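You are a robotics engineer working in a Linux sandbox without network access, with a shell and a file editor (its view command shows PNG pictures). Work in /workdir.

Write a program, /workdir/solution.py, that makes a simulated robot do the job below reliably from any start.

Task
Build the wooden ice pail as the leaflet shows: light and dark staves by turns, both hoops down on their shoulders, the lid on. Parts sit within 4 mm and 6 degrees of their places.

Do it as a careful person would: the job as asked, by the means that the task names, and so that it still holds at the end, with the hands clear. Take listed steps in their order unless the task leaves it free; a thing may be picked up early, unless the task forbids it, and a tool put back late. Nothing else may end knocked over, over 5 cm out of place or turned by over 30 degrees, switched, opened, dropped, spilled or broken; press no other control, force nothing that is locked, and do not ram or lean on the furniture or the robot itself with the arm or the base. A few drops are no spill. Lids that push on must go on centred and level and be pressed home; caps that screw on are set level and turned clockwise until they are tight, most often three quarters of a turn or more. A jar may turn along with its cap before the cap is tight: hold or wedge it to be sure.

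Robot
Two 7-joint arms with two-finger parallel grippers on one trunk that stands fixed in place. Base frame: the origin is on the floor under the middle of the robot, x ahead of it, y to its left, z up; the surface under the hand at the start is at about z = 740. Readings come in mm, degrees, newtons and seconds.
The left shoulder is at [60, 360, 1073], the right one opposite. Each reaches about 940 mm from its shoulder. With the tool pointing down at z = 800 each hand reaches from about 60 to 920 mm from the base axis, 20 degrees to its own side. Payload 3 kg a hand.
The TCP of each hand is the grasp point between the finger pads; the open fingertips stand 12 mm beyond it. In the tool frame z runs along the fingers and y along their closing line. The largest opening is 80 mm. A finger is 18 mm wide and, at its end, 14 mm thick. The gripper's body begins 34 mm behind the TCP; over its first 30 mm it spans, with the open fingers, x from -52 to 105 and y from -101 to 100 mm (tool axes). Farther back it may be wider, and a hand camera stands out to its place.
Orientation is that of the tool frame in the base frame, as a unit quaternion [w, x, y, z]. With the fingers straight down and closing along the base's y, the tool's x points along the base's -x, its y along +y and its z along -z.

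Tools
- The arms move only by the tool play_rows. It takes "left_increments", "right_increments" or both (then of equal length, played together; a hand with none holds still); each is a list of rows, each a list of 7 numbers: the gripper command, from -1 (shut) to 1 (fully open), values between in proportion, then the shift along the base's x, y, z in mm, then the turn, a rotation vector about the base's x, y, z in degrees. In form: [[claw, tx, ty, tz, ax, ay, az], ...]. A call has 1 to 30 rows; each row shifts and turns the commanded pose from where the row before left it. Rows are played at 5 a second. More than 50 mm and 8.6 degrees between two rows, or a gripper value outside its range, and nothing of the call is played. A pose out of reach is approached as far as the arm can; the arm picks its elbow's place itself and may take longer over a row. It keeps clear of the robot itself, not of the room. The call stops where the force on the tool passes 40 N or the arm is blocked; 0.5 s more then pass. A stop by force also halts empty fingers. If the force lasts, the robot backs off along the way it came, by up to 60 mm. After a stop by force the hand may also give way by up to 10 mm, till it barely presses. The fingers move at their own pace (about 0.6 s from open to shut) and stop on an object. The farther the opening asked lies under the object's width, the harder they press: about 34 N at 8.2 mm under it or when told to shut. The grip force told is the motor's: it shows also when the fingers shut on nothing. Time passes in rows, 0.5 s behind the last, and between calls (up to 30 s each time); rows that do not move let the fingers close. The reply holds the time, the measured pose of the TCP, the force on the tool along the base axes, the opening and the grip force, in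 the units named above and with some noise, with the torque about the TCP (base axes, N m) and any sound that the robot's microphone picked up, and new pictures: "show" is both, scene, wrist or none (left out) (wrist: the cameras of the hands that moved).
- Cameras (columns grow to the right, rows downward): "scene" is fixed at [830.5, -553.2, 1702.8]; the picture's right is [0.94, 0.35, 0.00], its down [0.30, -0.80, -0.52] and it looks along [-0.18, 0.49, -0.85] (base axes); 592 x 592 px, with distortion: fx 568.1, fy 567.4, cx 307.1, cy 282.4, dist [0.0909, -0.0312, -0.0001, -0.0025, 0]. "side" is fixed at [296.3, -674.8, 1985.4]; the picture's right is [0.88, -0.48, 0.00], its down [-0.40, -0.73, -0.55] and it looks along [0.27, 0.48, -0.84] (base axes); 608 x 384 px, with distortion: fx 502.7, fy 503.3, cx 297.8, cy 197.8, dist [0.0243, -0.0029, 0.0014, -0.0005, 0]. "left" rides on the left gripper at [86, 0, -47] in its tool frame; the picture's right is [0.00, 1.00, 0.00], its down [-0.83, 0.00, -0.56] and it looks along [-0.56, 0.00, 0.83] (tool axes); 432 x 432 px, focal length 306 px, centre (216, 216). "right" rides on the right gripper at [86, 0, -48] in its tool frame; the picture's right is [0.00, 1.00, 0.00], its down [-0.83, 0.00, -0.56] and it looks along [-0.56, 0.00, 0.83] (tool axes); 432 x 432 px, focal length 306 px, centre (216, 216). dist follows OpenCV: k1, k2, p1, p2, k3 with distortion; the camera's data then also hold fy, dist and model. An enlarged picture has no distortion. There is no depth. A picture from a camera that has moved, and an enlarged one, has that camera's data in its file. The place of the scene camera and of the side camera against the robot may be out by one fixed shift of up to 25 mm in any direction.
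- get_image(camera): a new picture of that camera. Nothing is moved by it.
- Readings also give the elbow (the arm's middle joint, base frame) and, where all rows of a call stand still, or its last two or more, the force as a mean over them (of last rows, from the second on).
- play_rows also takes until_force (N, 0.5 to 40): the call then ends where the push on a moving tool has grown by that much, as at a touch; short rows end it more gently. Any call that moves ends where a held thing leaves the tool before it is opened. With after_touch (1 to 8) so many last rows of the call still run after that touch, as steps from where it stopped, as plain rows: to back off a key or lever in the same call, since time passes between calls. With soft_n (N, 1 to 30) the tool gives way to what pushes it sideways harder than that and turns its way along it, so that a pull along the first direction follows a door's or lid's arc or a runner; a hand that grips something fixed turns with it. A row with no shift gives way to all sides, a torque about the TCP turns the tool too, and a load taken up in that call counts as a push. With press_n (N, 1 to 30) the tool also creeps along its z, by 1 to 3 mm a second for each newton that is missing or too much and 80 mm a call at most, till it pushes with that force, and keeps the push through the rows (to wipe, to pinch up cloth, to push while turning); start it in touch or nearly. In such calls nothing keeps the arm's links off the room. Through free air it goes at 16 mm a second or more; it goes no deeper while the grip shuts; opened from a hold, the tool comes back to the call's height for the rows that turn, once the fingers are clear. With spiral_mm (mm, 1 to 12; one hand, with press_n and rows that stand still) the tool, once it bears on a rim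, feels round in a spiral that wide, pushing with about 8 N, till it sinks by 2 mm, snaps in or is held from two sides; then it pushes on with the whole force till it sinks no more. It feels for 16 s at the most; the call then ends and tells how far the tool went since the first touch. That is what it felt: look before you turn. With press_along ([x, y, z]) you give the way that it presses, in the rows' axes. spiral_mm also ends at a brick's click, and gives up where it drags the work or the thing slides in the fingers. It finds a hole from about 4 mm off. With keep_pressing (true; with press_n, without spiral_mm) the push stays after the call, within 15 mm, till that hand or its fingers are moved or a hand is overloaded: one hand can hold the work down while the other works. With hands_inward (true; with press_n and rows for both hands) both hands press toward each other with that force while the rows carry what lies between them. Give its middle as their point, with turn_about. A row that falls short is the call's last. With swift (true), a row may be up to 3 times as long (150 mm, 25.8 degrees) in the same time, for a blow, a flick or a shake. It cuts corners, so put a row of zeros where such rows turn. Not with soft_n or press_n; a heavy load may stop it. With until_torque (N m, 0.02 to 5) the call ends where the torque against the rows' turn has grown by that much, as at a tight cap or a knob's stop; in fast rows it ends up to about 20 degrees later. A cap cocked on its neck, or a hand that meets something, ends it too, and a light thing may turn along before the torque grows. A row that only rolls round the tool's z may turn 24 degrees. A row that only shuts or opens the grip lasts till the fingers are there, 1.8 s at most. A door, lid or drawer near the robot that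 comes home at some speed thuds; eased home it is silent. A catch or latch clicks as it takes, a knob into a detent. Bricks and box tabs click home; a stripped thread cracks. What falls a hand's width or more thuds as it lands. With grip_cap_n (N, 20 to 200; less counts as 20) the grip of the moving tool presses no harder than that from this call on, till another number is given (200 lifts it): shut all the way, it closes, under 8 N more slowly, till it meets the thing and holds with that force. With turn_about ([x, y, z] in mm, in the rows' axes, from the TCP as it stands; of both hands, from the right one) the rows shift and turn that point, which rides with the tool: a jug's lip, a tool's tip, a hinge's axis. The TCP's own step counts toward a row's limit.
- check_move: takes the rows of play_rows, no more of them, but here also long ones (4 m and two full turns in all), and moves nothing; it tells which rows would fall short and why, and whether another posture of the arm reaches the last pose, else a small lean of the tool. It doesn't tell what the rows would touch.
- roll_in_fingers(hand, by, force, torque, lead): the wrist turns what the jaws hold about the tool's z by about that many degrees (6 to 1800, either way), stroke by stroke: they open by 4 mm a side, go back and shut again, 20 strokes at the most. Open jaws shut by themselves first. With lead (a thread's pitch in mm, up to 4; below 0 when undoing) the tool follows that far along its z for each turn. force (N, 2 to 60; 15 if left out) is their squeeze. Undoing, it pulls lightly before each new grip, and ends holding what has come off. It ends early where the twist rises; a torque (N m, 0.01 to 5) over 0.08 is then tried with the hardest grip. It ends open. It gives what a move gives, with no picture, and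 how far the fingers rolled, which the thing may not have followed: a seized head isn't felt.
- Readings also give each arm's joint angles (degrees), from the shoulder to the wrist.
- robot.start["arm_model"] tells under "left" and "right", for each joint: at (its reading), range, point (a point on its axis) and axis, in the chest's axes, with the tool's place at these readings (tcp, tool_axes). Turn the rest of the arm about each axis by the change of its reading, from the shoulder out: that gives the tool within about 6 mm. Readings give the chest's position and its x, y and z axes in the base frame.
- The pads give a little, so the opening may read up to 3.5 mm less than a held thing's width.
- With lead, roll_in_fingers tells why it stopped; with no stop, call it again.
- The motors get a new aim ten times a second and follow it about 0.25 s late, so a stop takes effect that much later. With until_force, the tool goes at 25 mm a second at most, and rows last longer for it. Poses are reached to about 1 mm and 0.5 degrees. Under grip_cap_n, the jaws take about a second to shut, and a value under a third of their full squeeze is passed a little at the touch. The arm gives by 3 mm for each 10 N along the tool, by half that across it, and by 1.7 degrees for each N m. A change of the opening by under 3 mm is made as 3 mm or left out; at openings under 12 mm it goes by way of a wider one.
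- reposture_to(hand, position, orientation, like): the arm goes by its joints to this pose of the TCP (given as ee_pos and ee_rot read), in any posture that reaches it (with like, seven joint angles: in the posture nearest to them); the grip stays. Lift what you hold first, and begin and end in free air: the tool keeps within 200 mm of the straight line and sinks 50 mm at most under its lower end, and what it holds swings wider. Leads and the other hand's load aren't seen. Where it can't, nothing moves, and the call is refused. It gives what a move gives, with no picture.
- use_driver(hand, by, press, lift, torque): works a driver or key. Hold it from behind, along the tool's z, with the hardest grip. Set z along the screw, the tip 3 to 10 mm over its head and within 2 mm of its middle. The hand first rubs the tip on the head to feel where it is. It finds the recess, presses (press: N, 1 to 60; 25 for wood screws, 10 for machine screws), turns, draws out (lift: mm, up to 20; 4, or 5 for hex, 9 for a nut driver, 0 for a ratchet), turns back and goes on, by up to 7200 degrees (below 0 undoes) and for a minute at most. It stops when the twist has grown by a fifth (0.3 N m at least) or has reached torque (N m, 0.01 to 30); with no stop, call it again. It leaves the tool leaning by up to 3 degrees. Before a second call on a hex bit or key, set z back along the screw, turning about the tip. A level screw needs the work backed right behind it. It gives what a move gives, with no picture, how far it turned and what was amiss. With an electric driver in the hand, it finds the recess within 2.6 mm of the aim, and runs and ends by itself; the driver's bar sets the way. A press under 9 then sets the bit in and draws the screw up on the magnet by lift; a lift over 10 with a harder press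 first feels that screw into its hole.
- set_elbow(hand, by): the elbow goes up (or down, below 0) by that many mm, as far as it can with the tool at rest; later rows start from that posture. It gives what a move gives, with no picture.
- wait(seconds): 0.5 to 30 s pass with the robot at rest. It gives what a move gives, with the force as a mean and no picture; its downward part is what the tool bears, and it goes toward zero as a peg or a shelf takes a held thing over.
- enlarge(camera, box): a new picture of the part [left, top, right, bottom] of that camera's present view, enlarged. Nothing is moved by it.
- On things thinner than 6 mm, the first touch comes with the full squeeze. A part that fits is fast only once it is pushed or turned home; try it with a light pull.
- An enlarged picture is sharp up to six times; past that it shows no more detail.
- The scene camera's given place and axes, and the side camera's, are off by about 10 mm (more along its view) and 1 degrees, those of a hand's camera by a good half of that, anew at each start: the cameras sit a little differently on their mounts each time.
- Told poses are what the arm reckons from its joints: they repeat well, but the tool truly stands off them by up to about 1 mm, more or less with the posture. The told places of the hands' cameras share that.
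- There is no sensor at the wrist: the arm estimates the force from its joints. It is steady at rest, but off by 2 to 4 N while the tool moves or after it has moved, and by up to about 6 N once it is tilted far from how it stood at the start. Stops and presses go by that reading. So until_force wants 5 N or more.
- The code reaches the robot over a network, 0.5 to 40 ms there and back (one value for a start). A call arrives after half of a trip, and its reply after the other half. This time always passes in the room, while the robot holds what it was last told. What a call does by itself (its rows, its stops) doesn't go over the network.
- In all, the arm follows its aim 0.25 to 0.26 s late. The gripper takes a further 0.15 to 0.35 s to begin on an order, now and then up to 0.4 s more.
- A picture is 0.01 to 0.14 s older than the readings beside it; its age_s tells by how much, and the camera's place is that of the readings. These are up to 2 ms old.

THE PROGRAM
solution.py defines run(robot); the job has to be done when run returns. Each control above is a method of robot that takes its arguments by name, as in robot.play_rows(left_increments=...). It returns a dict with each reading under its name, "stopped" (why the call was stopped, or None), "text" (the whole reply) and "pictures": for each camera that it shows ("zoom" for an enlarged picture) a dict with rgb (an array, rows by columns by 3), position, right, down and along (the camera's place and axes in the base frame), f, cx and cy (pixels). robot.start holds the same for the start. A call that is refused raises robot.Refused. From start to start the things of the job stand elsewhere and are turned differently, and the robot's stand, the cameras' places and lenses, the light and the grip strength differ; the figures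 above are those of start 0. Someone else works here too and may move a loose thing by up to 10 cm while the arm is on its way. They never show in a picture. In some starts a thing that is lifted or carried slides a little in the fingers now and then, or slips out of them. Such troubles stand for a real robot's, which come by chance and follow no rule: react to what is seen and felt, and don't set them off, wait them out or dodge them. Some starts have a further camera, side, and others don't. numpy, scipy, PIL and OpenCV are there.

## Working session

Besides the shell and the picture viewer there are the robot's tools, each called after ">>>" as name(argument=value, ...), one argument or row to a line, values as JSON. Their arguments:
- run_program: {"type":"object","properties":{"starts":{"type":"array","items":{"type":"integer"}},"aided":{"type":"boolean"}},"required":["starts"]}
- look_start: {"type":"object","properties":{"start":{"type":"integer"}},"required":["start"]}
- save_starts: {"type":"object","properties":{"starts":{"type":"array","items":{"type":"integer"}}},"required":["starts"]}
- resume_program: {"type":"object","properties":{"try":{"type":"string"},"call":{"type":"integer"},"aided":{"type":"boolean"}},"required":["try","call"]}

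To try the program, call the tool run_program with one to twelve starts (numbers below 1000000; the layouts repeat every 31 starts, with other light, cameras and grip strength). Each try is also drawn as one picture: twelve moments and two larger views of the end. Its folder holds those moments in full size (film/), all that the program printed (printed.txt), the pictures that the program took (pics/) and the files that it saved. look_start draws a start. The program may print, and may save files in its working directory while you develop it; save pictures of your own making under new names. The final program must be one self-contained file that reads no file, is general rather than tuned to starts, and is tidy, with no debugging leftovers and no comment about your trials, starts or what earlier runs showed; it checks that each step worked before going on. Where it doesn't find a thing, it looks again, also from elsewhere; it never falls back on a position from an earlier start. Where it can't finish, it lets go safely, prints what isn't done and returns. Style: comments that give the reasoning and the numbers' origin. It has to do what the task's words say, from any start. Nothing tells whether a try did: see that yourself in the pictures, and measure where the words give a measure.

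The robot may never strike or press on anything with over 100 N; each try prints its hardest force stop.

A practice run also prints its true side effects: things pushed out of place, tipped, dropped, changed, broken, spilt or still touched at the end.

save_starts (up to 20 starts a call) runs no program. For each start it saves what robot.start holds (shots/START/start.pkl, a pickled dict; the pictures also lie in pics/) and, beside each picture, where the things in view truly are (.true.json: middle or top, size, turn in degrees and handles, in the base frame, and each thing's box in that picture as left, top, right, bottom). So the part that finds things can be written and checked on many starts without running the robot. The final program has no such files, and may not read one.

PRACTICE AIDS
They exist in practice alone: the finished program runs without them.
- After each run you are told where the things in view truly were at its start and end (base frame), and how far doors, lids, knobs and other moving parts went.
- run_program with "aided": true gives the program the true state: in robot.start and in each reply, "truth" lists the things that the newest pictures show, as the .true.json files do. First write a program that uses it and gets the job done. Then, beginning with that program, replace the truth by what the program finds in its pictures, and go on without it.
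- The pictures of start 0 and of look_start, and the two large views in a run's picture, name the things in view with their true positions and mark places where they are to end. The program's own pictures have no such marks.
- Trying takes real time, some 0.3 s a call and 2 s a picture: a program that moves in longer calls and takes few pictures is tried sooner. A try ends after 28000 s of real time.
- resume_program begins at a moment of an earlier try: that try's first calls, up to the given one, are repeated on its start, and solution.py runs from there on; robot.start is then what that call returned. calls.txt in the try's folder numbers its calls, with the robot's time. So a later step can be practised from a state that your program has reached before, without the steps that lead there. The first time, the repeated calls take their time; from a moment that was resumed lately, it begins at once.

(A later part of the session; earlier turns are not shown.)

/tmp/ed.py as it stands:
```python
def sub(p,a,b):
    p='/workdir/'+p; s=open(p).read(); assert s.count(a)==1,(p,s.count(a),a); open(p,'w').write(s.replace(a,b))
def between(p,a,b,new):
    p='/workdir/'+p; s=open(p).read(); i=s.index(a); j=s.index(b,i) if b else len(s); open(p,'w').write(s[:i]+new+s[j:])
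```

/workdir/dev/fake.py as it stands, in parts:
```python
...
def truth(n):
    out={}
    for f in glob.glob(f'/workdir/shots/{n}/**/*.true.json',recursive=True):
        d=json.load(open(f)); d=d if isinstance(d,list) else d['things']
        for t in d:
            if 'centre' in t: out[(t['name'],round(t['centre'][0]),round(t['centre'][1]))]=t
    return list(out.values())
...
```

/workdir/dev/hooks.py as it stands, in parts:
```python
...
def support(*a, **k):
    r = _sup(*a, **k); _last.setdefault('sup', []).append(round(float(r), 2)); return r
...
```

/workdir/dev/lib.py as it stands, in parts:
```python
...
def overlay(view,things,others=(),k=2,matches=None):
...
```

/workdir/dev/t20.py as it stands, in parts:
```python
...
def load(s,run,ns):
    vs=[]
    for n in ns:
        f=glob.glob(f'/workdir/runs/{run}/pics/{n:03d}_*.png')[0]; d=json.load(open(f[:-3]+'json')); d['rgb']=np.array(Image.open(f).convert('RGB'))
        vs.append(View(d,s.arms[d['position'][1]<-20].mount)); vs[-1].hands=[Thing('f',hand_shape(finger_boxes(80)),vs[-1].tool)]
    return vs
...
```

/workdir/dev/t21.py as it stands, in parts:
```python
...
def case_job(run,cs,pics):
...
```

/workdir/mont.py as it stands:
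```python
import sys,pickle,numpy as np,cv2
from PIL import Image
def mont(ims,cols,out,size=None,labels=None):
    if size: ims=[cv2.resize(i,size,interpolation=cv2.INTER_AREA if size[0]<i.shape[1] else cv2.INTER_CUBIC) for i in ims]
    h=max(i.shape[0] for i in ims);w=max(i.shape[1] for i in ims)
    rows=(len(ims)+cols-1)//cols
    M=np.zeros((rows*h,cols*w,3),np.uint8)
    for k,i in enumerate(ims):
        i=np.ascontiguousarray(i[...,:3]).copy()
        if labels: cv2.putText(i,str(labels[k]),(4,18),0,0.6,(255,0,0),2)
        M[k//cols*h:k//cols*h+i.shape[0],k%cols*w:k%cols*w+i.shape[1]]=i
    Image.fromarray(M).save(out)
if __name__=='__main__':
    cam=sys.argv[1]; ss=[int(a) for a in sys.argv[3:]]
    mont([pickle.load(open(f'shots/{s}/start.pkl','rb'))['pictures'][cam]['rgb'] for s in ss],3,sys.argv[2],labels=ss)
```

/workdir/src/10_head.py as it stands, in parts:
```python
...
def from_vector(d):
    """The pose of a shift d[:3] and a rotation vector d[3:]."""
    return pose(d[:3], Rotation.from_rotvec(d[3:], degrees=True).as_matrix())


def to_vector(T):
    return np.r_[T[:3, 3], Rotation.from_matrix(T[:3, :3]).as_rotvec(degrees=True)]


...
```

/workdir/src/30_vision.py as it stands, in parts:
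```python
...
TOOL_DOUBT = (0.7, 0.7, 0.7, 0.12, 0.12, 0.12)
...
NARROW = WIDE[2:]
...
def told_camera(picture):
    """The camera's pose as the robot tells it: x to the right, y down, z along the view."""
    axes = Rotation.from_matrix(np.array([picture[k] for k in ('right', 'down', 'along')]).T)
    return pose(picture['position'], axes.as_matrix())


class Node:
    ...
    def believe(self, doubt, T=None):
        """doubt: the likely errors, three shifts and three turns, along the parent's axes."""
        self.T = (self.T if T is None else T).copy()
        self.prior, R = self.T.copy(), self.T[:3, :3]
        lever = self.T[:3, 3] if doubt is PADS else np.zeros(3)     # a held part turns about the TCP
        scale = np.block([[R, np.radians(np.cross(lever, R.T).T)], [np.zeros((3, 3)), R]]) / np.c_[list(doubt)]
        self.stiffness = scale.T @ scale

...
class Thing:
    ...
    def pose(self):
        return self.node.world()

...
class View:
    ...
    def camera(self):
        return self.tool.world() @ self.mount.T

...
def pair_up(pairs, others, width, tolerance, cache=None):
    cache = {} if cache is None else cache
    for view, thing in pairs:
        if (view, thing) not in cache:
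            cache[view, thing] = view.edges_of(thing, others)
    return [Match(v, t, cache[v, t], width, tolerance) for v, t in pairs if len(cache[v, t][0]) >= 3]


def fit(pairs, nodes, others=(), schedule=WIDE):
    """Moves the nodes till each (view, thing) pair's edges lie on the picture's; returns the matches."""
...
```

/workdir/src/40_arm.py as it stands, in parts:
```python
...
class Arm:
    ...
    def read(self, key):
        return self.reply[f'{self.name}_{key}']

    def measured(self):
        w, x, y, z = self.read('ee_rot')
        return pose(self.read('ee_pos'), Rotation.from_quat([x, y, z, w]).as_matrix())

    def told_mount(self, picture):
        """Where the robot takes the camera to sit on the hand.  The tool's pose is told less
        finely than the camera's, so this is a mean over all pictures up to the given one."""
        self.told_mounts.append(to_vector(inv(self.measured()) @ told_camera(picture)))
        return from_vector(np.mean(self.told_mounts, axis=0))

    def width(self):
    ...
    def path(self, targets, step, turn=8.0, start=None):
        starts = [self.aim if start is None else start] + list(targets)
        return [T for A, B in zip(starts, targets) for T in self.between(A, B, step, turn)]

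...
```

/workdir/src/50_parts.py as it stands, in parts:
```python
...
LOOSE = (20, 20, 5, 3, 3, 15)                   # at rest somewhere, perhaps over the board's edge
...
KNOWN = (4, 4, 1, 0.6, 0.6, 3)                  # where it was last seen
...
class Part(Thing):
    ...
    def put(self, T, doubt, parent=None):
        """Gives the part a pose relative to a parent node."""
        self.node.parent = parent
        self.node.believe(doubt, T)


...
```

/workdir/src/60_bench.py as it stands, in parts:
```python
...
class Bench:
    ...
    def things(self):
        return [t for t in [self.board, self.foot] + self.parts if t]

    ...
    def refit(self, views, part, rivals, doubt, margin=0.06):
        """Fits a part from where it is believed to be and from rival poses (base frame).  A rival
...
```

>>> resume_program(
  try="032_start70",
  call=1,
)

```text
start 70: the program ran to its end; ended at 41 s after 48 calls; force stops 0; side effects: none; picture: runs/040_start70/film.png
truly, at the start (base frame, mm): pail foot middle [770.0, -28.0, 764.0], turned -90.0 degrees; light stave middle [625.0, 77.0, 804.0], turned -90.0 degrees; dark stave middle [624.0, -133.0, 804.0], turned -90.0 degrees; light stave middle [625.0, 160.0, 804.0], turned -90.0 degrees; dark stave middle [624.0, -216.0, 804.0], turned -90.0 degrees; light stave middle [625.0, 243.0, 804.0], turned -90.0 degrees; dark stave middle [624.0, -299.0, 804.0], turned -90.0 degrees; light stave middle [625.0, 326.0, 804.0], turned -90.0 degrees; dark stave middle [624.0, -382.0, 804.0], turned -90.0 degrees; black hoop middle [756.0, 322.0, 757.0], turned -130.0 degrees; brass hoop middle [811.0, -395.0, 755.0], turned -6.0 degrees; steel liner middle [857.0, 136.0, 801.0], turned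 -2.0 degrees; drain plate middle [718.0, -193.0, 793.0], turned -90.0 degrees; pail lid middle [842.0, -186.0, 770.0], turned -90.0 degrees; grey work board middle [740.0, -28.0, 750.0], turned -90.0 degrees
truly, at the end (base frame, mm): pail foot middle [770.0, -28.0, 764.0], turned -90.0 degrees; light stave middle [625.0, 77.0, 804.0], turned -90.0 degrees; dark stave middle [624.0, -133.0, 804.0], turned -90.0 degrees; light stave middle [625.0, 160.0, 804.0], turned -90.0 degrees; dark stave middle [624.0, -216.0, 804.0], turned -90.0 degrees; light stave middle [625.0, 243.0, 804.0], turned -90.0 degrees; dark stave middle [624.0, -299.0, 804.0], turned -90.0 degrees; light stave middle [625.0, 326.0, 804.0], turned -90.0 degrees; dark stave middle [624.0, -382.0, 804.0], turned -90.0 degrees; black hoop middle [756.0, 322.0, 757.0], turned -130.0 degrees; brass hoop middle [811.0, -395.0, 755.0], turned -6.0 degrees; steel liner middle [857.0, 136.0, 801.0], turned -2.0 degrees; drain plate middle [718.0, -193.0, 793.0], turned -90.0 degrees; pail lid middle [842.0, -186.0, 770.0], turned -90.0 degrees; door lever middle [389.0, 622.0, 1021.0], turned to -0.0 degrees (shut 0.0, open 40.0)
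truly, parts that move: door lever turns from 0 (shut) to 40 (open) degrees: -0 at the start, -0 to -0 on the way, -0 at the end
[[ 0.13  0.22  0.03 -0.09 -0.04 -0.01]
 [ 0.13  0.22  0.03 -0.09 -0.04 -0.02]
 [ 0.23  0.22  0.03 -0.09 -0.04 -0.02]
 [ 0.23  0.22  0.03 -0.09 -0.04 -0.02]
 [ 0.13  0.22  0.03 -0.09 -0.04 -0.02]
 [-0.    0.19  0.61 -0.11 -0.04  0.04]
 [ 0.09  0.36  0.24 -0.05  0.    0.13]
 [ 0.18 -0.05  0.26 -0.04  0.03  0.08]
 [ 0.36 -0.08 -0.05 -0.09 -0.01  0.05]
 [ 0.08  0.1   0.14  0.03  0.14  0.13]]
[[ 0.27  0.48  3.32 -0.06 -0.13 -0.09]
 [ 0.3   0.36  3.45 -0.06 -0.05  0.01]
 [ 0.3   0.36  3.45 -0.06 -0.04  0.01]
 [ 0.3   0.36  3.45 -0.06 -0.05  0.01]
 [ 0.3   0.36  3.45 -0.06 -0.05  0.01]
 [ 0.46 -0.09  3.28 -0.13 -0.1  -0.09]
 [ 0.74  0.19  2.99 -0.05 -0.02  0.09]
 [ 0.59  0.04  2.94 -0.08 -0.08  0.04]
 [ 0.49 -0.16  2.92 -0.12  0.    0.1 ]
 [ 0.32 -0.32  2.68 -0.03  0.12  0.08]]
['chest axes', 'chest position', 'left_contact_force', 'left_ee_pos', 'left_ee_rot', 'left_elbow', 'left_finger_force', 'left_grip_width', 'left_joint angles', 'left_mean force', 'left_wrist_torque', 'pictures', 'right_contact_force', 'right_ee_pos', 'right_ee_rot', 'right_elbow', 'right_finger_force', 'right_grip_width', 'right_joint angles', 'right_mean force', 'right_wrist_torque', 'stopped', 'text', 'time']
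```

```bash
cd /workdir && python - <<'E'
import sys; sys.path.insert(0,'/tmp')
from ed import *
sub('src/40_arm.py', '''        """Where the robot takes the camera to sit on the hand.  The tool's pose is told less
        finely than the camera's, so this is a mean over all pictures up to the given one."""
        self.told_mounts.append(to_vector(inv(self.measured()) @ told_camera(picture)))
        return from_vector(np.mean(self.told_mounts, axis=0))
''', '''        """Where the robot takes the camera to sit on the hand.  The tool's pose is told less finely
        than the camera's, so this is a mean over the pictures that it takes to calibrate the camera."""
        if len(self.told_mounts) < 7:
            self.told_mounts.append(to_vector(inv(self.measured()) @ told_camera(picture)))
        return from_vector(np.mean(self.told_mounts, axis=0))
''')
E
cat dev/lib.py; cat dev/t21.py; grep -n "TOLD_MOUNT" -r dev/*.py | head -30; cat rs.sh; cat lg.py; cat m.py
```

```text
import glob,pickle,time,sys,os
sys.path.insert(0,'/workdir')
exec(compile(''.join(open(f).read() for f in sorted(glob.glob('/workdir/src/[0-9]*.py'))),'src','exec'))
from mont import mont
np.set_printoptions(precision=2,suppress=True,linewidth=150)
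def overlay(view,things,others=(),k=2,matches=None):
    im=cv2.resize(view.rgb,None,fx=k,fy=k,interpolation=cv2.INTER_CUBIC)
    for t in things:
        e=view.edges_of(t,others)
        if len(e[0])<3: continue
        m=Match(view,t,e,2,1)
        u=view.pixels(apply(inv(view.camera())@t.pose(),e[0]))
        for p,h in zip(u,m.hits):
            cv2.circle(im,tuple(int(round(v*16)) for v in (p+0.5)*k-0.5),16,(0,255,0) if h else (255,0,0),-1,cv2.LINE_AA,4)
    return im
exec(open('/workdir/dev/fake.py').read())
def case_job(run,cs,pics):
    s=Job(Fake()); c=cs[-1]
    ts=[Part(n,k,T) for n,k,T,seat in c['things']]
    s.board,s.foot,s.parts=ts[0],ts[1],ts[2:]
    for t,(n,k,T,seat) in zip(ts,c['things']):
        t.seat=seat
        if seat is not None: t.put(seat,SEATED,s.foot.node)
    vs=[]
    for c in cs:
        a=s.arms[c['arm']=='right']; a.mount.T=c['mount']
        v=View(pics[c['pic']][1],told_camera(pics[c['pic']][1])@inv(TOLD_MOUNT),a.mount); v.tool.T=c['tool']; v.hands=[Thing('f',hand_shape(finger_boxes(c['width'])),v.tool)]; vs.append(v)
    return s,vs
def groups(run,tags):
    cases=pickle.load(open(f'/workdir/runs/{run}/cases.pkl','rb')); pics=pickle.load(open(f'/workdir/runs/{run}/pics.pkl','rb'))
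    gs=[]
    for c in cases:
        if c['tag'] in tags:
            if gs and gs[-1][-1]['tag']==c['tag'] and all((a[2]==b[2]).all() for a,b in zip(gs[-1][-1]['things'],c['things'])) and c['n']-gs[-1][-1]['n']<6: gs[-1].append(c)
            else: gs.append([c])
    return gs,pics
if __name__=='__main__':
  _rf=Bench.refit
  for d in sorted(glob.glob('/workdir/runs/02[25]_*'))[int(sys.argv[1])::2]:
    run=d.split('/')[-1]; gs,pics=groups(run,('insp','survey')); n=0; out=[]
    for cs in gs:
        if sum(t[3] is not None for t in cs[-1]['things'])<1 or n>22: continue
        s,vs=case_job(run,cs[-6:],pics); n+=1
        for p,T in s.off_the_pail(vs).items(): out.append((cs[-1]['n'],p.name,np.round(misfit(p.kind,p.pose(),T))))
    print(run,n,out,flush=True)
dev/hooks.py:4:TOLD_MOUNT = pose((85.9, 0, -47.7), rot('y', -34.22) @ rot('z', 90))
dev/hooks.py:109:_wrap(Job, 'calibrate', lambda s, r: note('calib', r, [_v(inv(TOLD_MOUNT) @ a.mount.T) for a in s.arms], _v(s.foot.pose()), _sups()))
dev/stats.py:10:        d=to_vector(inv(TOLD_MOUNT)@inv(T)@C); rgb=p['rgb']; g=np.sqrt(rgb.astype(np.float32)+10)
dev/t1.py:3:mounts={n:Node(TOLD_MOUNT,(7,7,7,.7,.7,.7)) for n in('left','right')}
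dev/t1.py:25:for n in mounts.values(): print(to_vector(inv(TOLD_MOUNT)@n.T))
dev/t21.py:12:        v=View(pics[c['pic']][1],told_camera(pics[c['pic']][1])@inv(TOLD_MOUNT),a.mount); v.tool.T=c['tool']; v.hands=[Thing('f',hand_shape(finger_boxes(c['width'])),v.tool)]; vs.append(v)
dev/t6.py:19:    print('  ',[to_vector(inv(TOLD_MOUNT)@a.mount.T) for a in s.arms])
#!/bin/bash
# rs.sh RUN CALL [extra]
cd /workdir; f=$(printf "/workdir/runs/$1/state%04d.pkl" $2)
python - "$f" <<'PY'
import sys,pickle,base64
b=base64.b64encode(open(sys.argv[1],'rb').read()).decode()
s=open('/workdir/dev/resume_t.py').read().replace("pickle.load(open('STATEFILE', 'rb'))",f"pickle.loads(__import__('base64').b64decode('{b}'))")
open('/workdir/dev/resume.py','w').write(s)
PY
./mk.sh dev/resume.py $3
import re,sys
r,a,b=sys.argv[1],int(sys.argv[2]),int(sys.argv[3]); w=int(sys.argv[4]) if len(sys.argv)>4 else 200
skip=re.compile(r'\] +(board|foot|light stave|dark stave|liner|lid|drain plate|brass hoop|black hoop) \[|PARTS|hands free')
for l in open(f'runs/{r}/log.txt'):
    m=re.match(r'\[\s*(\d+)',l)
    if m and a<=int(m.group(1))<=b and not skip.search(l):
        l=re.sub(r'\s+',' ',l.rstrip()).replace('the force on the tool changed by as much as','touch').replace('[ ','[')
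        print(l[:w])
import sys,glob; sys.path.insert(0,'/workdir')
from mont import *
run=sys.argv[1]; cols=int(sys.argv[2]); sz=int(sys.argv[3])
fs=[(glob.glob(f'/workdir/runs/{run}*/o{int(n):04d}_*.jpg') or glob.glob(f'/workdir/runs/{run}*/pics/{int(n):03d}_*.png'))[0] if n.isdigit() else glob.glob(f'/workdir/runs/{run}*/{n}*')[0] for n in sys.argv[4:]]
mont([np.array(Image.open(f).convert('RGB')) for f in fs],cols,'/workdir/v/a.png',size=(sz,sz),labels=sys.argv[4:])
```

```bash
cd /workdir && cat runs/032_start72/log.txt | cut -c1-220 | head -50; echo ...; tail -30 runs/032_start72/log.txt | cut -c1-220
```

```text
[  14 t  19.3]  foot [784.    -7.75 749.     0.     0.     7.5 ] [0.65, 0.28, 0.22, 0.22]
[  41 t  64.1]  calib True [array([ 1.57, -0.22, -5.2 ,  0.36, -0.35,  0.46]), array([-5.69,  1.45, -6.82,  0.54,  0.12, -0.09])] [777.13  -8.32 749.03  -0.02  -0.01   5.58] [0.79, 0.75, 0.76, 0.8, 0.61, 0.72, 0.72, 0.81
[  41 t  64.1]  board [739.02 -28.33 747.6    0.05   0.25   0.04] [0.64, 0.51, 0.56]
[  41 t  64.1]  staves True [0.72, 0.67, 0.7, 0.65, 0.76, 0.67, 0.69, 0.68]
[  41 t  64.1]  find liner True [743.09 175.2  748.83   0.67   2.29   6.51] [0.56, 0.35, 0.32, 0.28]
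[  41 t  64.1]  find lid True [ 841.03 -185.84  749.49   -0.17   -2.19    1.34] [0.59, 0.31, 0.29, 0.27]
[  41 t  64.1]  find drain plate False [ 713.62 -209.53  751.07   -0.07   -0.09  -23.23] [0.44, 0.27, 0.25, 0.21]
[  56 t  93.2]  foot [776.    -7.75 749.     0.     0.     7.5 ] [0.67, 0.28, 0.23, 0.21]
[  56 t  93.2]  board [739.15 -27.73 747.88   0.02   0.31   0.11] [0.64, 0.72, 0.61]
[  56 t  93.2]  staves True [0.7, 0.66, 0.65, 0.66, 0.79, 0.76, 0.73, 0.8]
[  56 t  93.2]  find liner True [744.96 175.58 749.12   0.75   1.36  -6.69] [0.64, 0.28, 0.28, 0.28]
[  56 t  93.2]  find lid True [ 841.76 -185.79  747.33   -1.03   -0.4     3.39] [0.62, 0.32, 0.27, 0.25]
[  56 t  93.2]  find drain plate False [ 714.17 -209.08  750.56   -0.45    0.13  -32.28] [0.46, 0.3, 0.27, 0.25]
[  70 t 123.3]  foot [776.    -7.75 749.     0.     0.     7.5 ] [0.66, 0.28, 0.26, 0.24]
[  70 t 123.3]  board [738.9  -28.37 747.5    0.09   0.22   0.03] [0.7, 0.47, 0.48]
[  70 t 123.3]  staves True [0.71, 0.67, 0.63, 0.63, 0.78, 0.7, 0.69, 0.73]
[  70 t 123.3]  find liner True [747.43 174.05 748.44  -0.04   0.41 -12.47] [0.68, 0.38, 0.34, 0.33]
[  70 t 123.3]  find lid True [ 841.03 -185.25  747.89    0.14   -1.12   -9.69] [0.68, 0.33, 0.28, 0.27]
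[  70 t 123.3]  find drain plate True [ 713.85 -209.06  749.65    0.69    0.26    9.63] [0.51, 0.28, 0.25, 0.22]
[  70 t 123.3]  find brass hoop True [ 754.2  -400.62  744.66    0.      0.03  124.61] [0.58, 0.56, 0.55, 0.53, 0.53, 0.53]
[  70 t 123.3]  find black hoop True [771.45 357.67 747.79   0.75  -1.37  73.62] [0.62, 0.56, 0.55, 0.54, 0.28, 0.28]
[  70 t 123.3] board [738.9  -28.37 747.5    0.09   0.22   0.03]
[  70 t 123.3] foot [776.    -7.75 749.     0.     0.     7.5 ]
[  70 t 123.3] light stave [ 630.41   76.88  747.83   -0.3     0.12 -179.15]
[  70 t 123.3] light stave [ 630.    159.89  747.85   -0.32    0.16 -178.98]
[  70 t 123.3] light stave [ 629.94  242.76  747.94   -0.35    0.16 -179.14]
[  70 t 123.3] light stave [629.26 325.89 748.09   0.37  -0.15 179.94]
[  70 t 123.3] dark stave [ 629.2  -132.87  748.02    0.35   -0.14  179.95]
[  70 t 123.3] dark stave [ 629.58 -216.02  747.96    0.26   -0.15  179.86]
[  70 t 123.3] dark stave [ 629.96 -299.27  747.96   -0.31    0.15 -179.72]
[  70 t 123.3] dark stave [ 630.49 -382.39  747.84   -0.36    0.11 -179.24]
[  70 t 123.3] liner [747.43 174.05 748.44  -0.04   0.41 -12.47]
[  70 t 123.3] lid [ 841.03 -185.25  747.89    0.14   -1.12   -9.69]
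[  70 t 123.3] drain plate [ 713.85 -209.06  749.65    0.69    0.26    9.63]
[  70 t 123.3] brass hoop [ 754.2  -400.62  744.66    0.      0.03  124.61]
[  70 t 123.3] black hoop [771.45 357.67 747.79   0.75  -1.37  73.62]
[  70 t 123.3] === add light stave
[  72 t 141.0]  plan light stave left dislike 0 slot 180 [724.44 -14.54] yaw -89>-83 tilt 0>-0 stretch 547 672 []
[  76 t 146.7]    look light stave True [ 629.53   76.96  748.91   -0.03    0.16 -179.74] [0.75, 0.75, 0.75]
[  80 t 151.9]    look light stave True [ 629.57   76.86  748.54   -0.09    0.22 -179.77] [0.69, 0.59]
[  82 t 155.6]   took light stave w 7.9 f 45.2 inhand [-0.2  -0.68  0.26 -0.03 -0.27  0.18] [] F [-2.0, 0.9, 2.0]
[  88 t 162.6]    meas True off [  5.63   1.61 127.04   0.19  -0.19   2.06] inhand [ 0.99 -0.52 -1.77  0.17 -0.61 -0.  ] foot [776.3   -7.59 750.45   5.64] [0.65, 0.77, 0.71, 0.71] F [-2.1, 1.7, 0.7]
[  92 t 170.6]    meas False off [ 5.4  -1.27 26.88 -0.04  0.21  0.22] inhand [ 0.99 -0.52 -1.77  0.17 -0.61 -0.  ] foot [776.43  -8.16 749.41   5.63] [0.76] F [-2.1, 0.6, 0.5]
[  97 t 178.5]    STOP  row 8 (left hand): the force on the tool changed by as much as w [-1.6, 0.3, 0.8] [721.7, -14.5, 860.1] w 7.9 []
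[  97 t 178.5]   lower True off [-0.48  0.19  1.53  0.14 -0.05  0.21] F [-1.6, 0.3, 0.8] [-0.19, 0.0, 0.01]
[ 105 t 188.7]    PARTS li 0.73/231
[ 105 t 188.7]   inspect light stave [ 0.  0.  0.  0. -0. -0.] foot [776.93  -8.13 747.87   5.52] []
[ 105 t 188.7] === add light stave
[ 105 t 188.7]  draw to 15.515339185643722 [730.67 -20.97 748.01  -0.04   0.17  15.52] from [776.93  -8.13 747.87  -0.06   0.16   5.52]
[ 106 t 188.7]   plan light stave right dislike 0 slot 180 [725.19 -13.12] yaw 96>96 tilt 0>-0 stretch 659 659 []
...
[ 790 t1514.7]    plan none lid
[ 790 t1514.7]    plan none lid
[ 790 t1514.7]    plan none lid
[ 790 t1514.7]    plan none lid
[ 790 t1514.7]    SETBACK in set_aside no way to move the lid [0.56]
[ 792 t1546.2] hands free
[ 810 t1570.0]  PARTS li 0.74/96 li 0.66/74 li 0.62/11 li 0.70/76 da 0.63/98 da 0.81/90 da 0.69/31 da 0.62/60 li 0.66/176 dr 0.60/43 br 0.72/320 bl 0.72/370
[ 810 t1570.0] board [738.9  -28.37 747.5    0.09   0.22   0.03]
[ 810 t1570.0] foot [733.51 -18.94 748.16   0.13  -0.05  15.58]
[ 810 t1570.0] light stave [ 683.41  -32.93  758.09    0.07    0.19 -164.42]
[ 810 t1570.0] light stave [719.53  31.12 758.27   0.07  -0.15 105.58]
[ 810 t1570.0] light stave [783.64  -5.   758.26   0.17   0.04  15.56]
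[ 810 t1570.0] light stave [747.47 -69.06 758.04   0.14   0.06 -74.42]
[ 810 t1570.0] dark stave [688.21   6.57 758.19   0.    -0.19 150.58]
[ 810 t1570.0] dark stave [ 707.96  -64.26  758.03    0.12    0.12 -119.42]
[ 810 t1570.0] dark stave [778.79 -44.51 758.12   0.14   0.   -29.42]
[ 810 t1570.0] dark stave [759.04  26.33 758.28   0.11  -0.1   60.58]
[ 810 t1570.0] liner [733.49 -19.02 778.16   0.14  -0.02 -14.42]
[ 810 t1570.0] lid [ 838.49 -186.76  775.81   -4.2  -177.79    0.27]
[ 810 t1570.0] drain plate [733.49 -19.03 782.16   0.13  -0.05  15.58]
[ 810 t1570.0] brass hoop [733.45 -19.18 844.16   0.07  -0.15 105.58]
[ 810 t1570.0] black hoop [733.47 -19.07 802.16   0.14   0.06 -74.42]
[ 810 t1570.0] === add lid
[ 810 t1570.0]   ASIDE lid [ 837.67 -186.8   754.27] lean 178
[ 810 t1570.0]    plan none lid
[ 810 t1570.0]    plan none lid
[ 810 t1570.0]    plan none lid
[ 810 t1570.0]    plan none lid
[ 810 t1570.0]    SETBACK in set_aside no way to move the lid [0.67]
[ 812 t1601.5] hands free
```

```bash
cd /workdir && echo "TOLD_MOUNT = pose((85.9, 0, -47.7), rot('y', -34.22) @ rot('z', 90))" >> dev/lib.py && cat dev/fake.py | head -60; python lg.py 032_start72 538 575 230; python m.py 032_start72 3 600 543 547 $(ls runs/032_start72/ | grep survey | head -40 | sed 's/o0*\([0-9]*\)_.*/\1/' | awk '$1>58 && $1<72' | head -4)
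```

```text
exec(open('/workdir/dev/lib.py').read())
import json
class Fake:
    class Refused(Exception): pass
    start=pickle.load(open('/workdir/shots/0/start.pkl','rb'))
    def get_image(s,camera): return s.start
def job_from_state(f):
    s=Job(Fake()); st=pickle.load(open(f,'rb'))
    for a,T in zip(s.arms,st['mounts']): a.mount.T=T
    ts=[Part(n,k,T) for n,k,T,seat in st['things']]
    s.board,s.foot,s.parts=ts[0],ts[1],ts[2:]
    for t,(n,k,T,seat) in zip(ts,st['things']):
        t.seat=seat
        if seat is not None: t.put(seat,SEATED,s.foot.node)
    return s
Bench.make_way=lambda s,a:None
Arm.can_follow=lambda s,t:True
def truth(n):
    out={}
    for f in glob.glob(f'/workdir/shots/{n}/**/*.true.json',recursive=True):
        d=json.load(open(f)); d=d if isinstance(d,list) else d['things']
        for t in d:
            if 'centre' in t: out[(t['name'],round(t['centre'][0]),round(t['centre'][1]))]=t
    return list(out.values())
def job_from_truth(n):
    s=Job(Fake()); ts=truth(n)
    L=sorted([t for t in ts if t['name']=='light stave'],key=lambda t:t['centre'][1]); yaw=L[0]['yaw']+90
    B=pose((*L[0]['centre'][:2],BOARD_Z),rot('z',yaw))@pose((115.5,-105,0))
    s.board=Part('board','board',B)
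    for k,h in enumerate(HOLDERS): s.parts.append(Part('light stave' if k<4 else 'dark stave','stave',B@pose(h+(6.5,0,0),rot('z',180))))
    names={'pail foot':'foot','black hoop':'black hoop','brass hoop':'brass hoop','steel liner':'liner','drain plate':'drain plate','pail lid':'lid'}
    for t in ts:
        if t['name'] in names:
            k=names[t['name']]; y=t['yaw'] if k!='foot' else 15+wrap(t['yaw']-15,45)
            p=Part(k,k,pose((*t['centre'][:2],BOARD_Z),rot('z',y)))
            if k=='foot': s.foot=p
            else: s.parts.append(p)
    assert len(s.parts)==13,(n,len(s.parts))
    for a in s.arms: a.at=a.aim=pose((500,-330*a.side,1090),tool_axes(40*a.side,28))
    return s
[538 t 855.3] === add lid
[539 t 855.3] plan lid right dislike 4 slot -30 [733.73 -19.55] yaw 10>6 tilt 11>10 stretch 681 636 []
[543 t 865.3] look lid True [841.25 -186.78 749.56 0.01 -0.01 -9.69] [0.8, 0.8, 0.8]
[547 t 872.4] look lid False [841.2 -186.83 749.7 0.03 0.1 -9.69] [0.62, 0.41]
[547 t 872.4] SETBACK in take the lid is not where it was []
[570 t 906.9] again lid found [837.39 -187.29 755.14] lean 178 xz 0.04 [0.64, 0.64, 0.64, 0.46, 0.45, 0.45]
[570 t 906.9] === add lid
[570 t 906.9] ASIDE lid [837.39 -187.29 755.14] lean 178
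[570 t 906.9] plan none lid
[570 t 906.9] plan none lid
[570 t 906.9] plan none lid
[570 t 906.9] plan none lid
[570 t 906.9] SETBACK in set_aside no way to move the lid []
```

View /workdir/v/a.png

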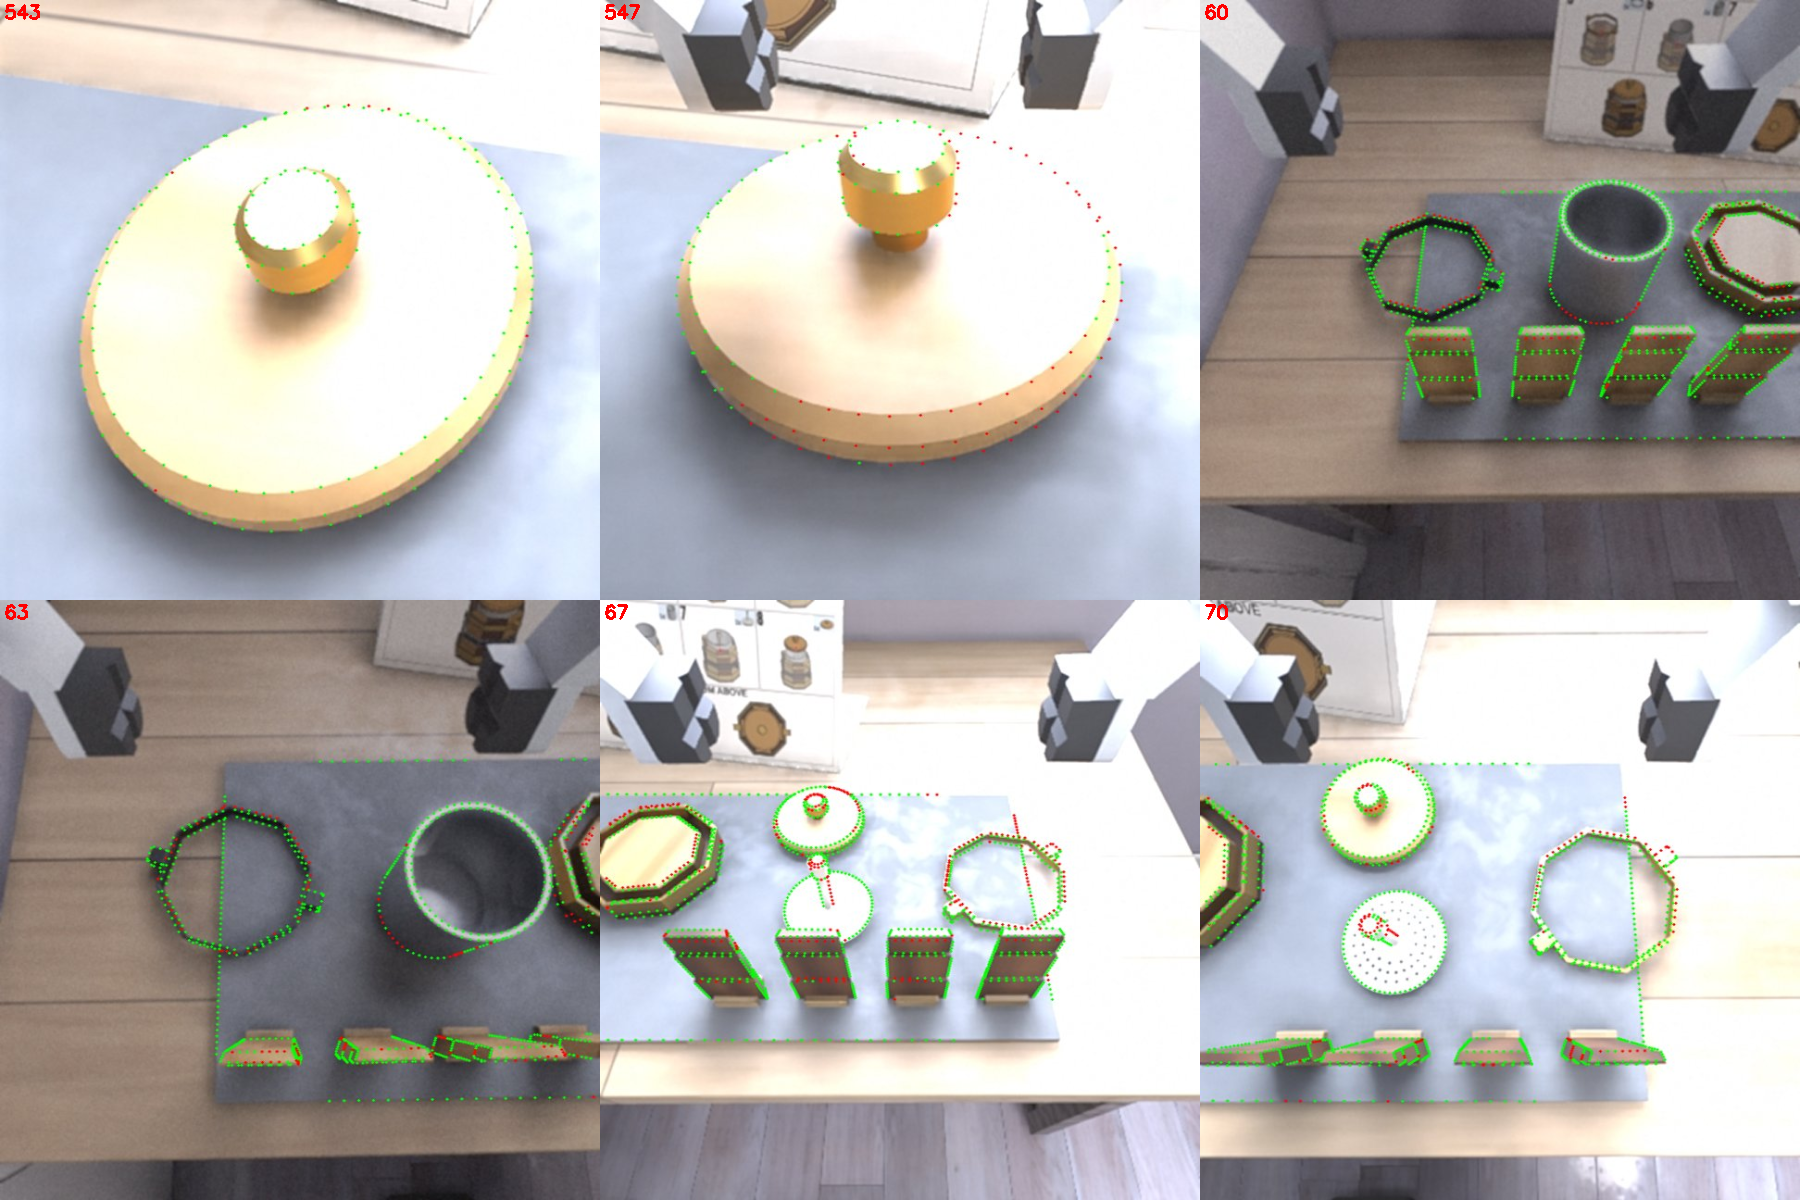

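```bash
cd /workdir && cat > dev/t26.py <<'E'
exec(open('/workdir/dev/t21.py').read().split("if __name__")[0])
run='032_start72'
cases=pickle.load(open(f'/workdir/runs/{run}/cases.pkl','rb')); pics=pickle.load(open(f'/workdir/runs/{run}/pics.pkl','rb'))
print([(c['n'],c['tag']) for c in cases if c['n']<75 or 540<c['n']<575])
def show(ns):
    s,vs=case_job(run,[c for c in cases if c['n'] in ns],pics)
    def sup(): 
        ms=pair_up(list(itertools.product(vs,s.things())),s.things(),2,1)
        return ' '.join('%s %.2f'%(t.name[:3],support(ms,t)) for t in s.things())
    print(ns); print(' ',sup())
    for v in vs: v.tool.believe((1.5,1.5,1.5,.15,.15,.15))
    loose=[t for t in s.things()]
    for t in loose:
        if t.seat is None: t.node.believe(KNOWN)
    fit(list(itertools.product(vs,s.things())),[v.tool for v in vs]+[t.node for t in loose],s.things(),NARROW)
    print(' ',sup())
    for v in vs: print('   ',to_vector(inv(v.told)@v.tool.T))
    for t in s.things(): print(t.name,to_vector(t.pose()))
show([c['n'] for c in cases if 58<c['n']<72])
E
OMP_NUM_THREADS=1 python dev/t26.py; python - <<'E'
exec(open('/workdir/dev/fake.py').read())
for t in truth(72): print(t['name'],t['centre'],t.get('yaw'))
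E
```

```text
[(4, 'survey'), (7, 'survey'), (11, 'survey'), (14, 'survey'), (18, 'survey'), (21, 'survey'), (24, 'survey'), (27, 'survey'), (32, 'survey'), (35, 'survey'), (38, 'survey'), (41, 'survey'), (46, 'survey'), (49, 'survey'), (53, 'survey'), (56, 'survey'), (60, 'survey'), (63, 'survey'), (67, 'survey'), (70, 'survey'), (543, 'look'), (547, 'look'), (555, 'survey'), (558, 'survey'), (562, 'survey'), (565, 'survey'), (567, 'survey'), (570, 'survey')]
[60, 63, 67, 70]
  boa 0.75 foo 0.59 lig 0.70 lig 0.68 lig 0.63 lig 0.63 dar 0.78 dar 0.69 dar 0.68 dar 0.73 lin 0.68 lid 0.68 dra 0.51 bra 0.58 bla 0.62
  boa 0.84 foo 0.66 lig 0.70 lig 0.70 lig 0.66 lig 0.65 dar 0.79 dar 0.70 dar 0.71 dar 0.74 lin 0.72 lid 0.69 dra 0.57 bra 0.59 bla 0.64
    [ 0.72 -0.44 -0.34 -0.07 -0.    0.04]
    [0.54 0.48 0.4  0.03 0.07 0.07]
    [-0.38  0.   -0.74  0.03  0.01  0.06]
    [-0.95  0.05  0.56  0.   -0.02  0.04]
board [739.16 -28.21 746.83   0.16   0.36   0.22]
foot [776.47  -7.15 748.23   0.16   0.26   5.55]
light stave [ 629.61   76.72  747.92   -0.1    -0.05 -179.12]
light stave [ 629.3   160.01  747.91   -0.08    0.24 -179.1 ]
light stave [ 629.05  242.91  747.73   -0.52    0.34 -179.13]
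light stave [628.36 325.88 748.08   0.62  -0.26 179.48]
dark stave [ 630.11 -132.73  747.87    0.38   -0.24  179.96]
dark stave [ 630.61 -216.05  747.87    0.14   -0.16  179.86]
dark stave [ 631.16 -299.39  747.87   -0.      0.11 -179.85]
dark stave [ 631.32 -382.8   747.69   -0.3    -0.21 -179.16]
liner [747.62 173.55 748.52  -0.33  -0.21 -12.4 ]
lid [ 841.49 -185.58  748.09    0.18   -1.14   -9.66]
drain plate [ 714.28 -209.4   750.8     0.8    -0.05    9.78]
brass hoop [ 754.94 -400.73  744.62   -0.14    0.1   124.68]
black hoop [770.44 357.81 748.37   0.64  -1.27  73.59]
pail foot [778.0, -8.0, 764.0] -40.0
light stave [625.0, 77.0, 804.0] -90.0
dark stave [625.0, -133.0, 804.0] -90.0
light stave [625.0, 160.0, 804.0] -90.0
dark stave [625.0, -216.0, 804.0] -90.0
light stave [625.0, 243.0, 804.0] -90.0
dark stave [625.0, -299.0, 804.0] -90.0
light stave [625.0, 326.0, 804.0] -90.0
dark stave [625.0, -382.0, 804.0] -90.0
black hoop [773.0, 357.0, 757.0] -107.0
brass hoop [754.0, -400.0, 755.0] -56.0
steel liner [749.0, 174.0, 801.0] 33.0
drain plate [715.0, -209.0, 793.0] -98.0
pail lid [842.0, -186.0, 770.0] -90.0
grey work board [740.0, -28.0, 750.0] -90.0
```

```bash
cd /workdir && cat > dev/t26.py <<'E'
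exec(open('/workdir/dev/t21.py').read().split("if __name__")[0])
run='032_start72'
cases=pickle.load(open(f'/workdir/runs/{run}/cases.pkl','rb')); pics=pickle.load(open(f'/workdir/runs/{run}/pics.pkl','rb'))
lid0=[t for t in [c for c in cases if c['n']==547][0]['things'] if t[0]=='lid'][0][2]
s,vs=case_job(run,[c for c in cases if 550<c['n']<572],pics)
lid=[p for p in s.parts if p.kind=='lid'][0]; lid.put(lid0,LOOSE)
print(s.refit(vs,lid,[],LOOSE), to_vector(lid.pose()))
ms=fit([(v,lid) for v in vs],[lid.node],s.things()); print([(round(support([m]),2),int(m.share.sum())) for m in ms])
ims=[overlay(v,[lid],s.things())[::-1,::-1] for v in vs]
mont(ims,3,'/workdir/v/a.png',size=(640,640))
for v in vs: v.tool.believe((1.5,1.5,1.5,.15,.15,.15))
fit(list(itertools.product(vs,s.things())),[v.tool for v in vs],s.things(),NARROW)
for v in vs: print('   ',to_vector(inv(v.told)@v.tool.T))
print(s.refit(vs,lid,[],LOOSE), to_vector(lid.pose()))
ms=fit([(v,lid) for v in vs],[lid.node],s.things()); print([(round(support([m]),2),int(m.share.sum())) for m in ms])
for v in vs: v.tool.believe(TOOL_DOUBT,v.told)
ms=fit([(v,lid) for v in vs],[lid.node]+[v.tool for v in vs],s.things()); print(support(ms),[(round(support([m]),2),int(m.share.sum())) for m in ms])
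E
OMP_NUM_THREADS=1 python dev/t26.py
```

```text
0.6119452728268491 [ 841.28 -185.57  748.37   -0.01   -1.29   -9.69]
[(np.float64(0.66), 89), (np.float64(0.58), 123), (np.float64(0.55), 67)]
    [ 0.34  0.28 -0.   -0.03 -0.08  0.14]
    [ 0.21  0.61  1.02  0.05 -0.02  0.08]
    [ 0.53  0.14 -0.28  0.05 -0.05  0.1 ]
    [ 0.    0.38  0.4   0.01 -0.06  0.09]
    [ 0.14  0.75 -0.53 -0.02 -0.05  0.19]
    [ 0.41  0.65 -0.61 -0.05 -0.09  0.25]
0.628796338525732 [ 841.21 -185.78  748.71    0.05   -1.33  -12.38]
[(np.float64(0.67), 89), (np.float64(0.61), 124), (np.float64(0.56), 67)]
0.6180087563076486 [(np.float64(0.67), 89), (np.float64(0.59), 122), (np.float64(0.55), 68)]
```

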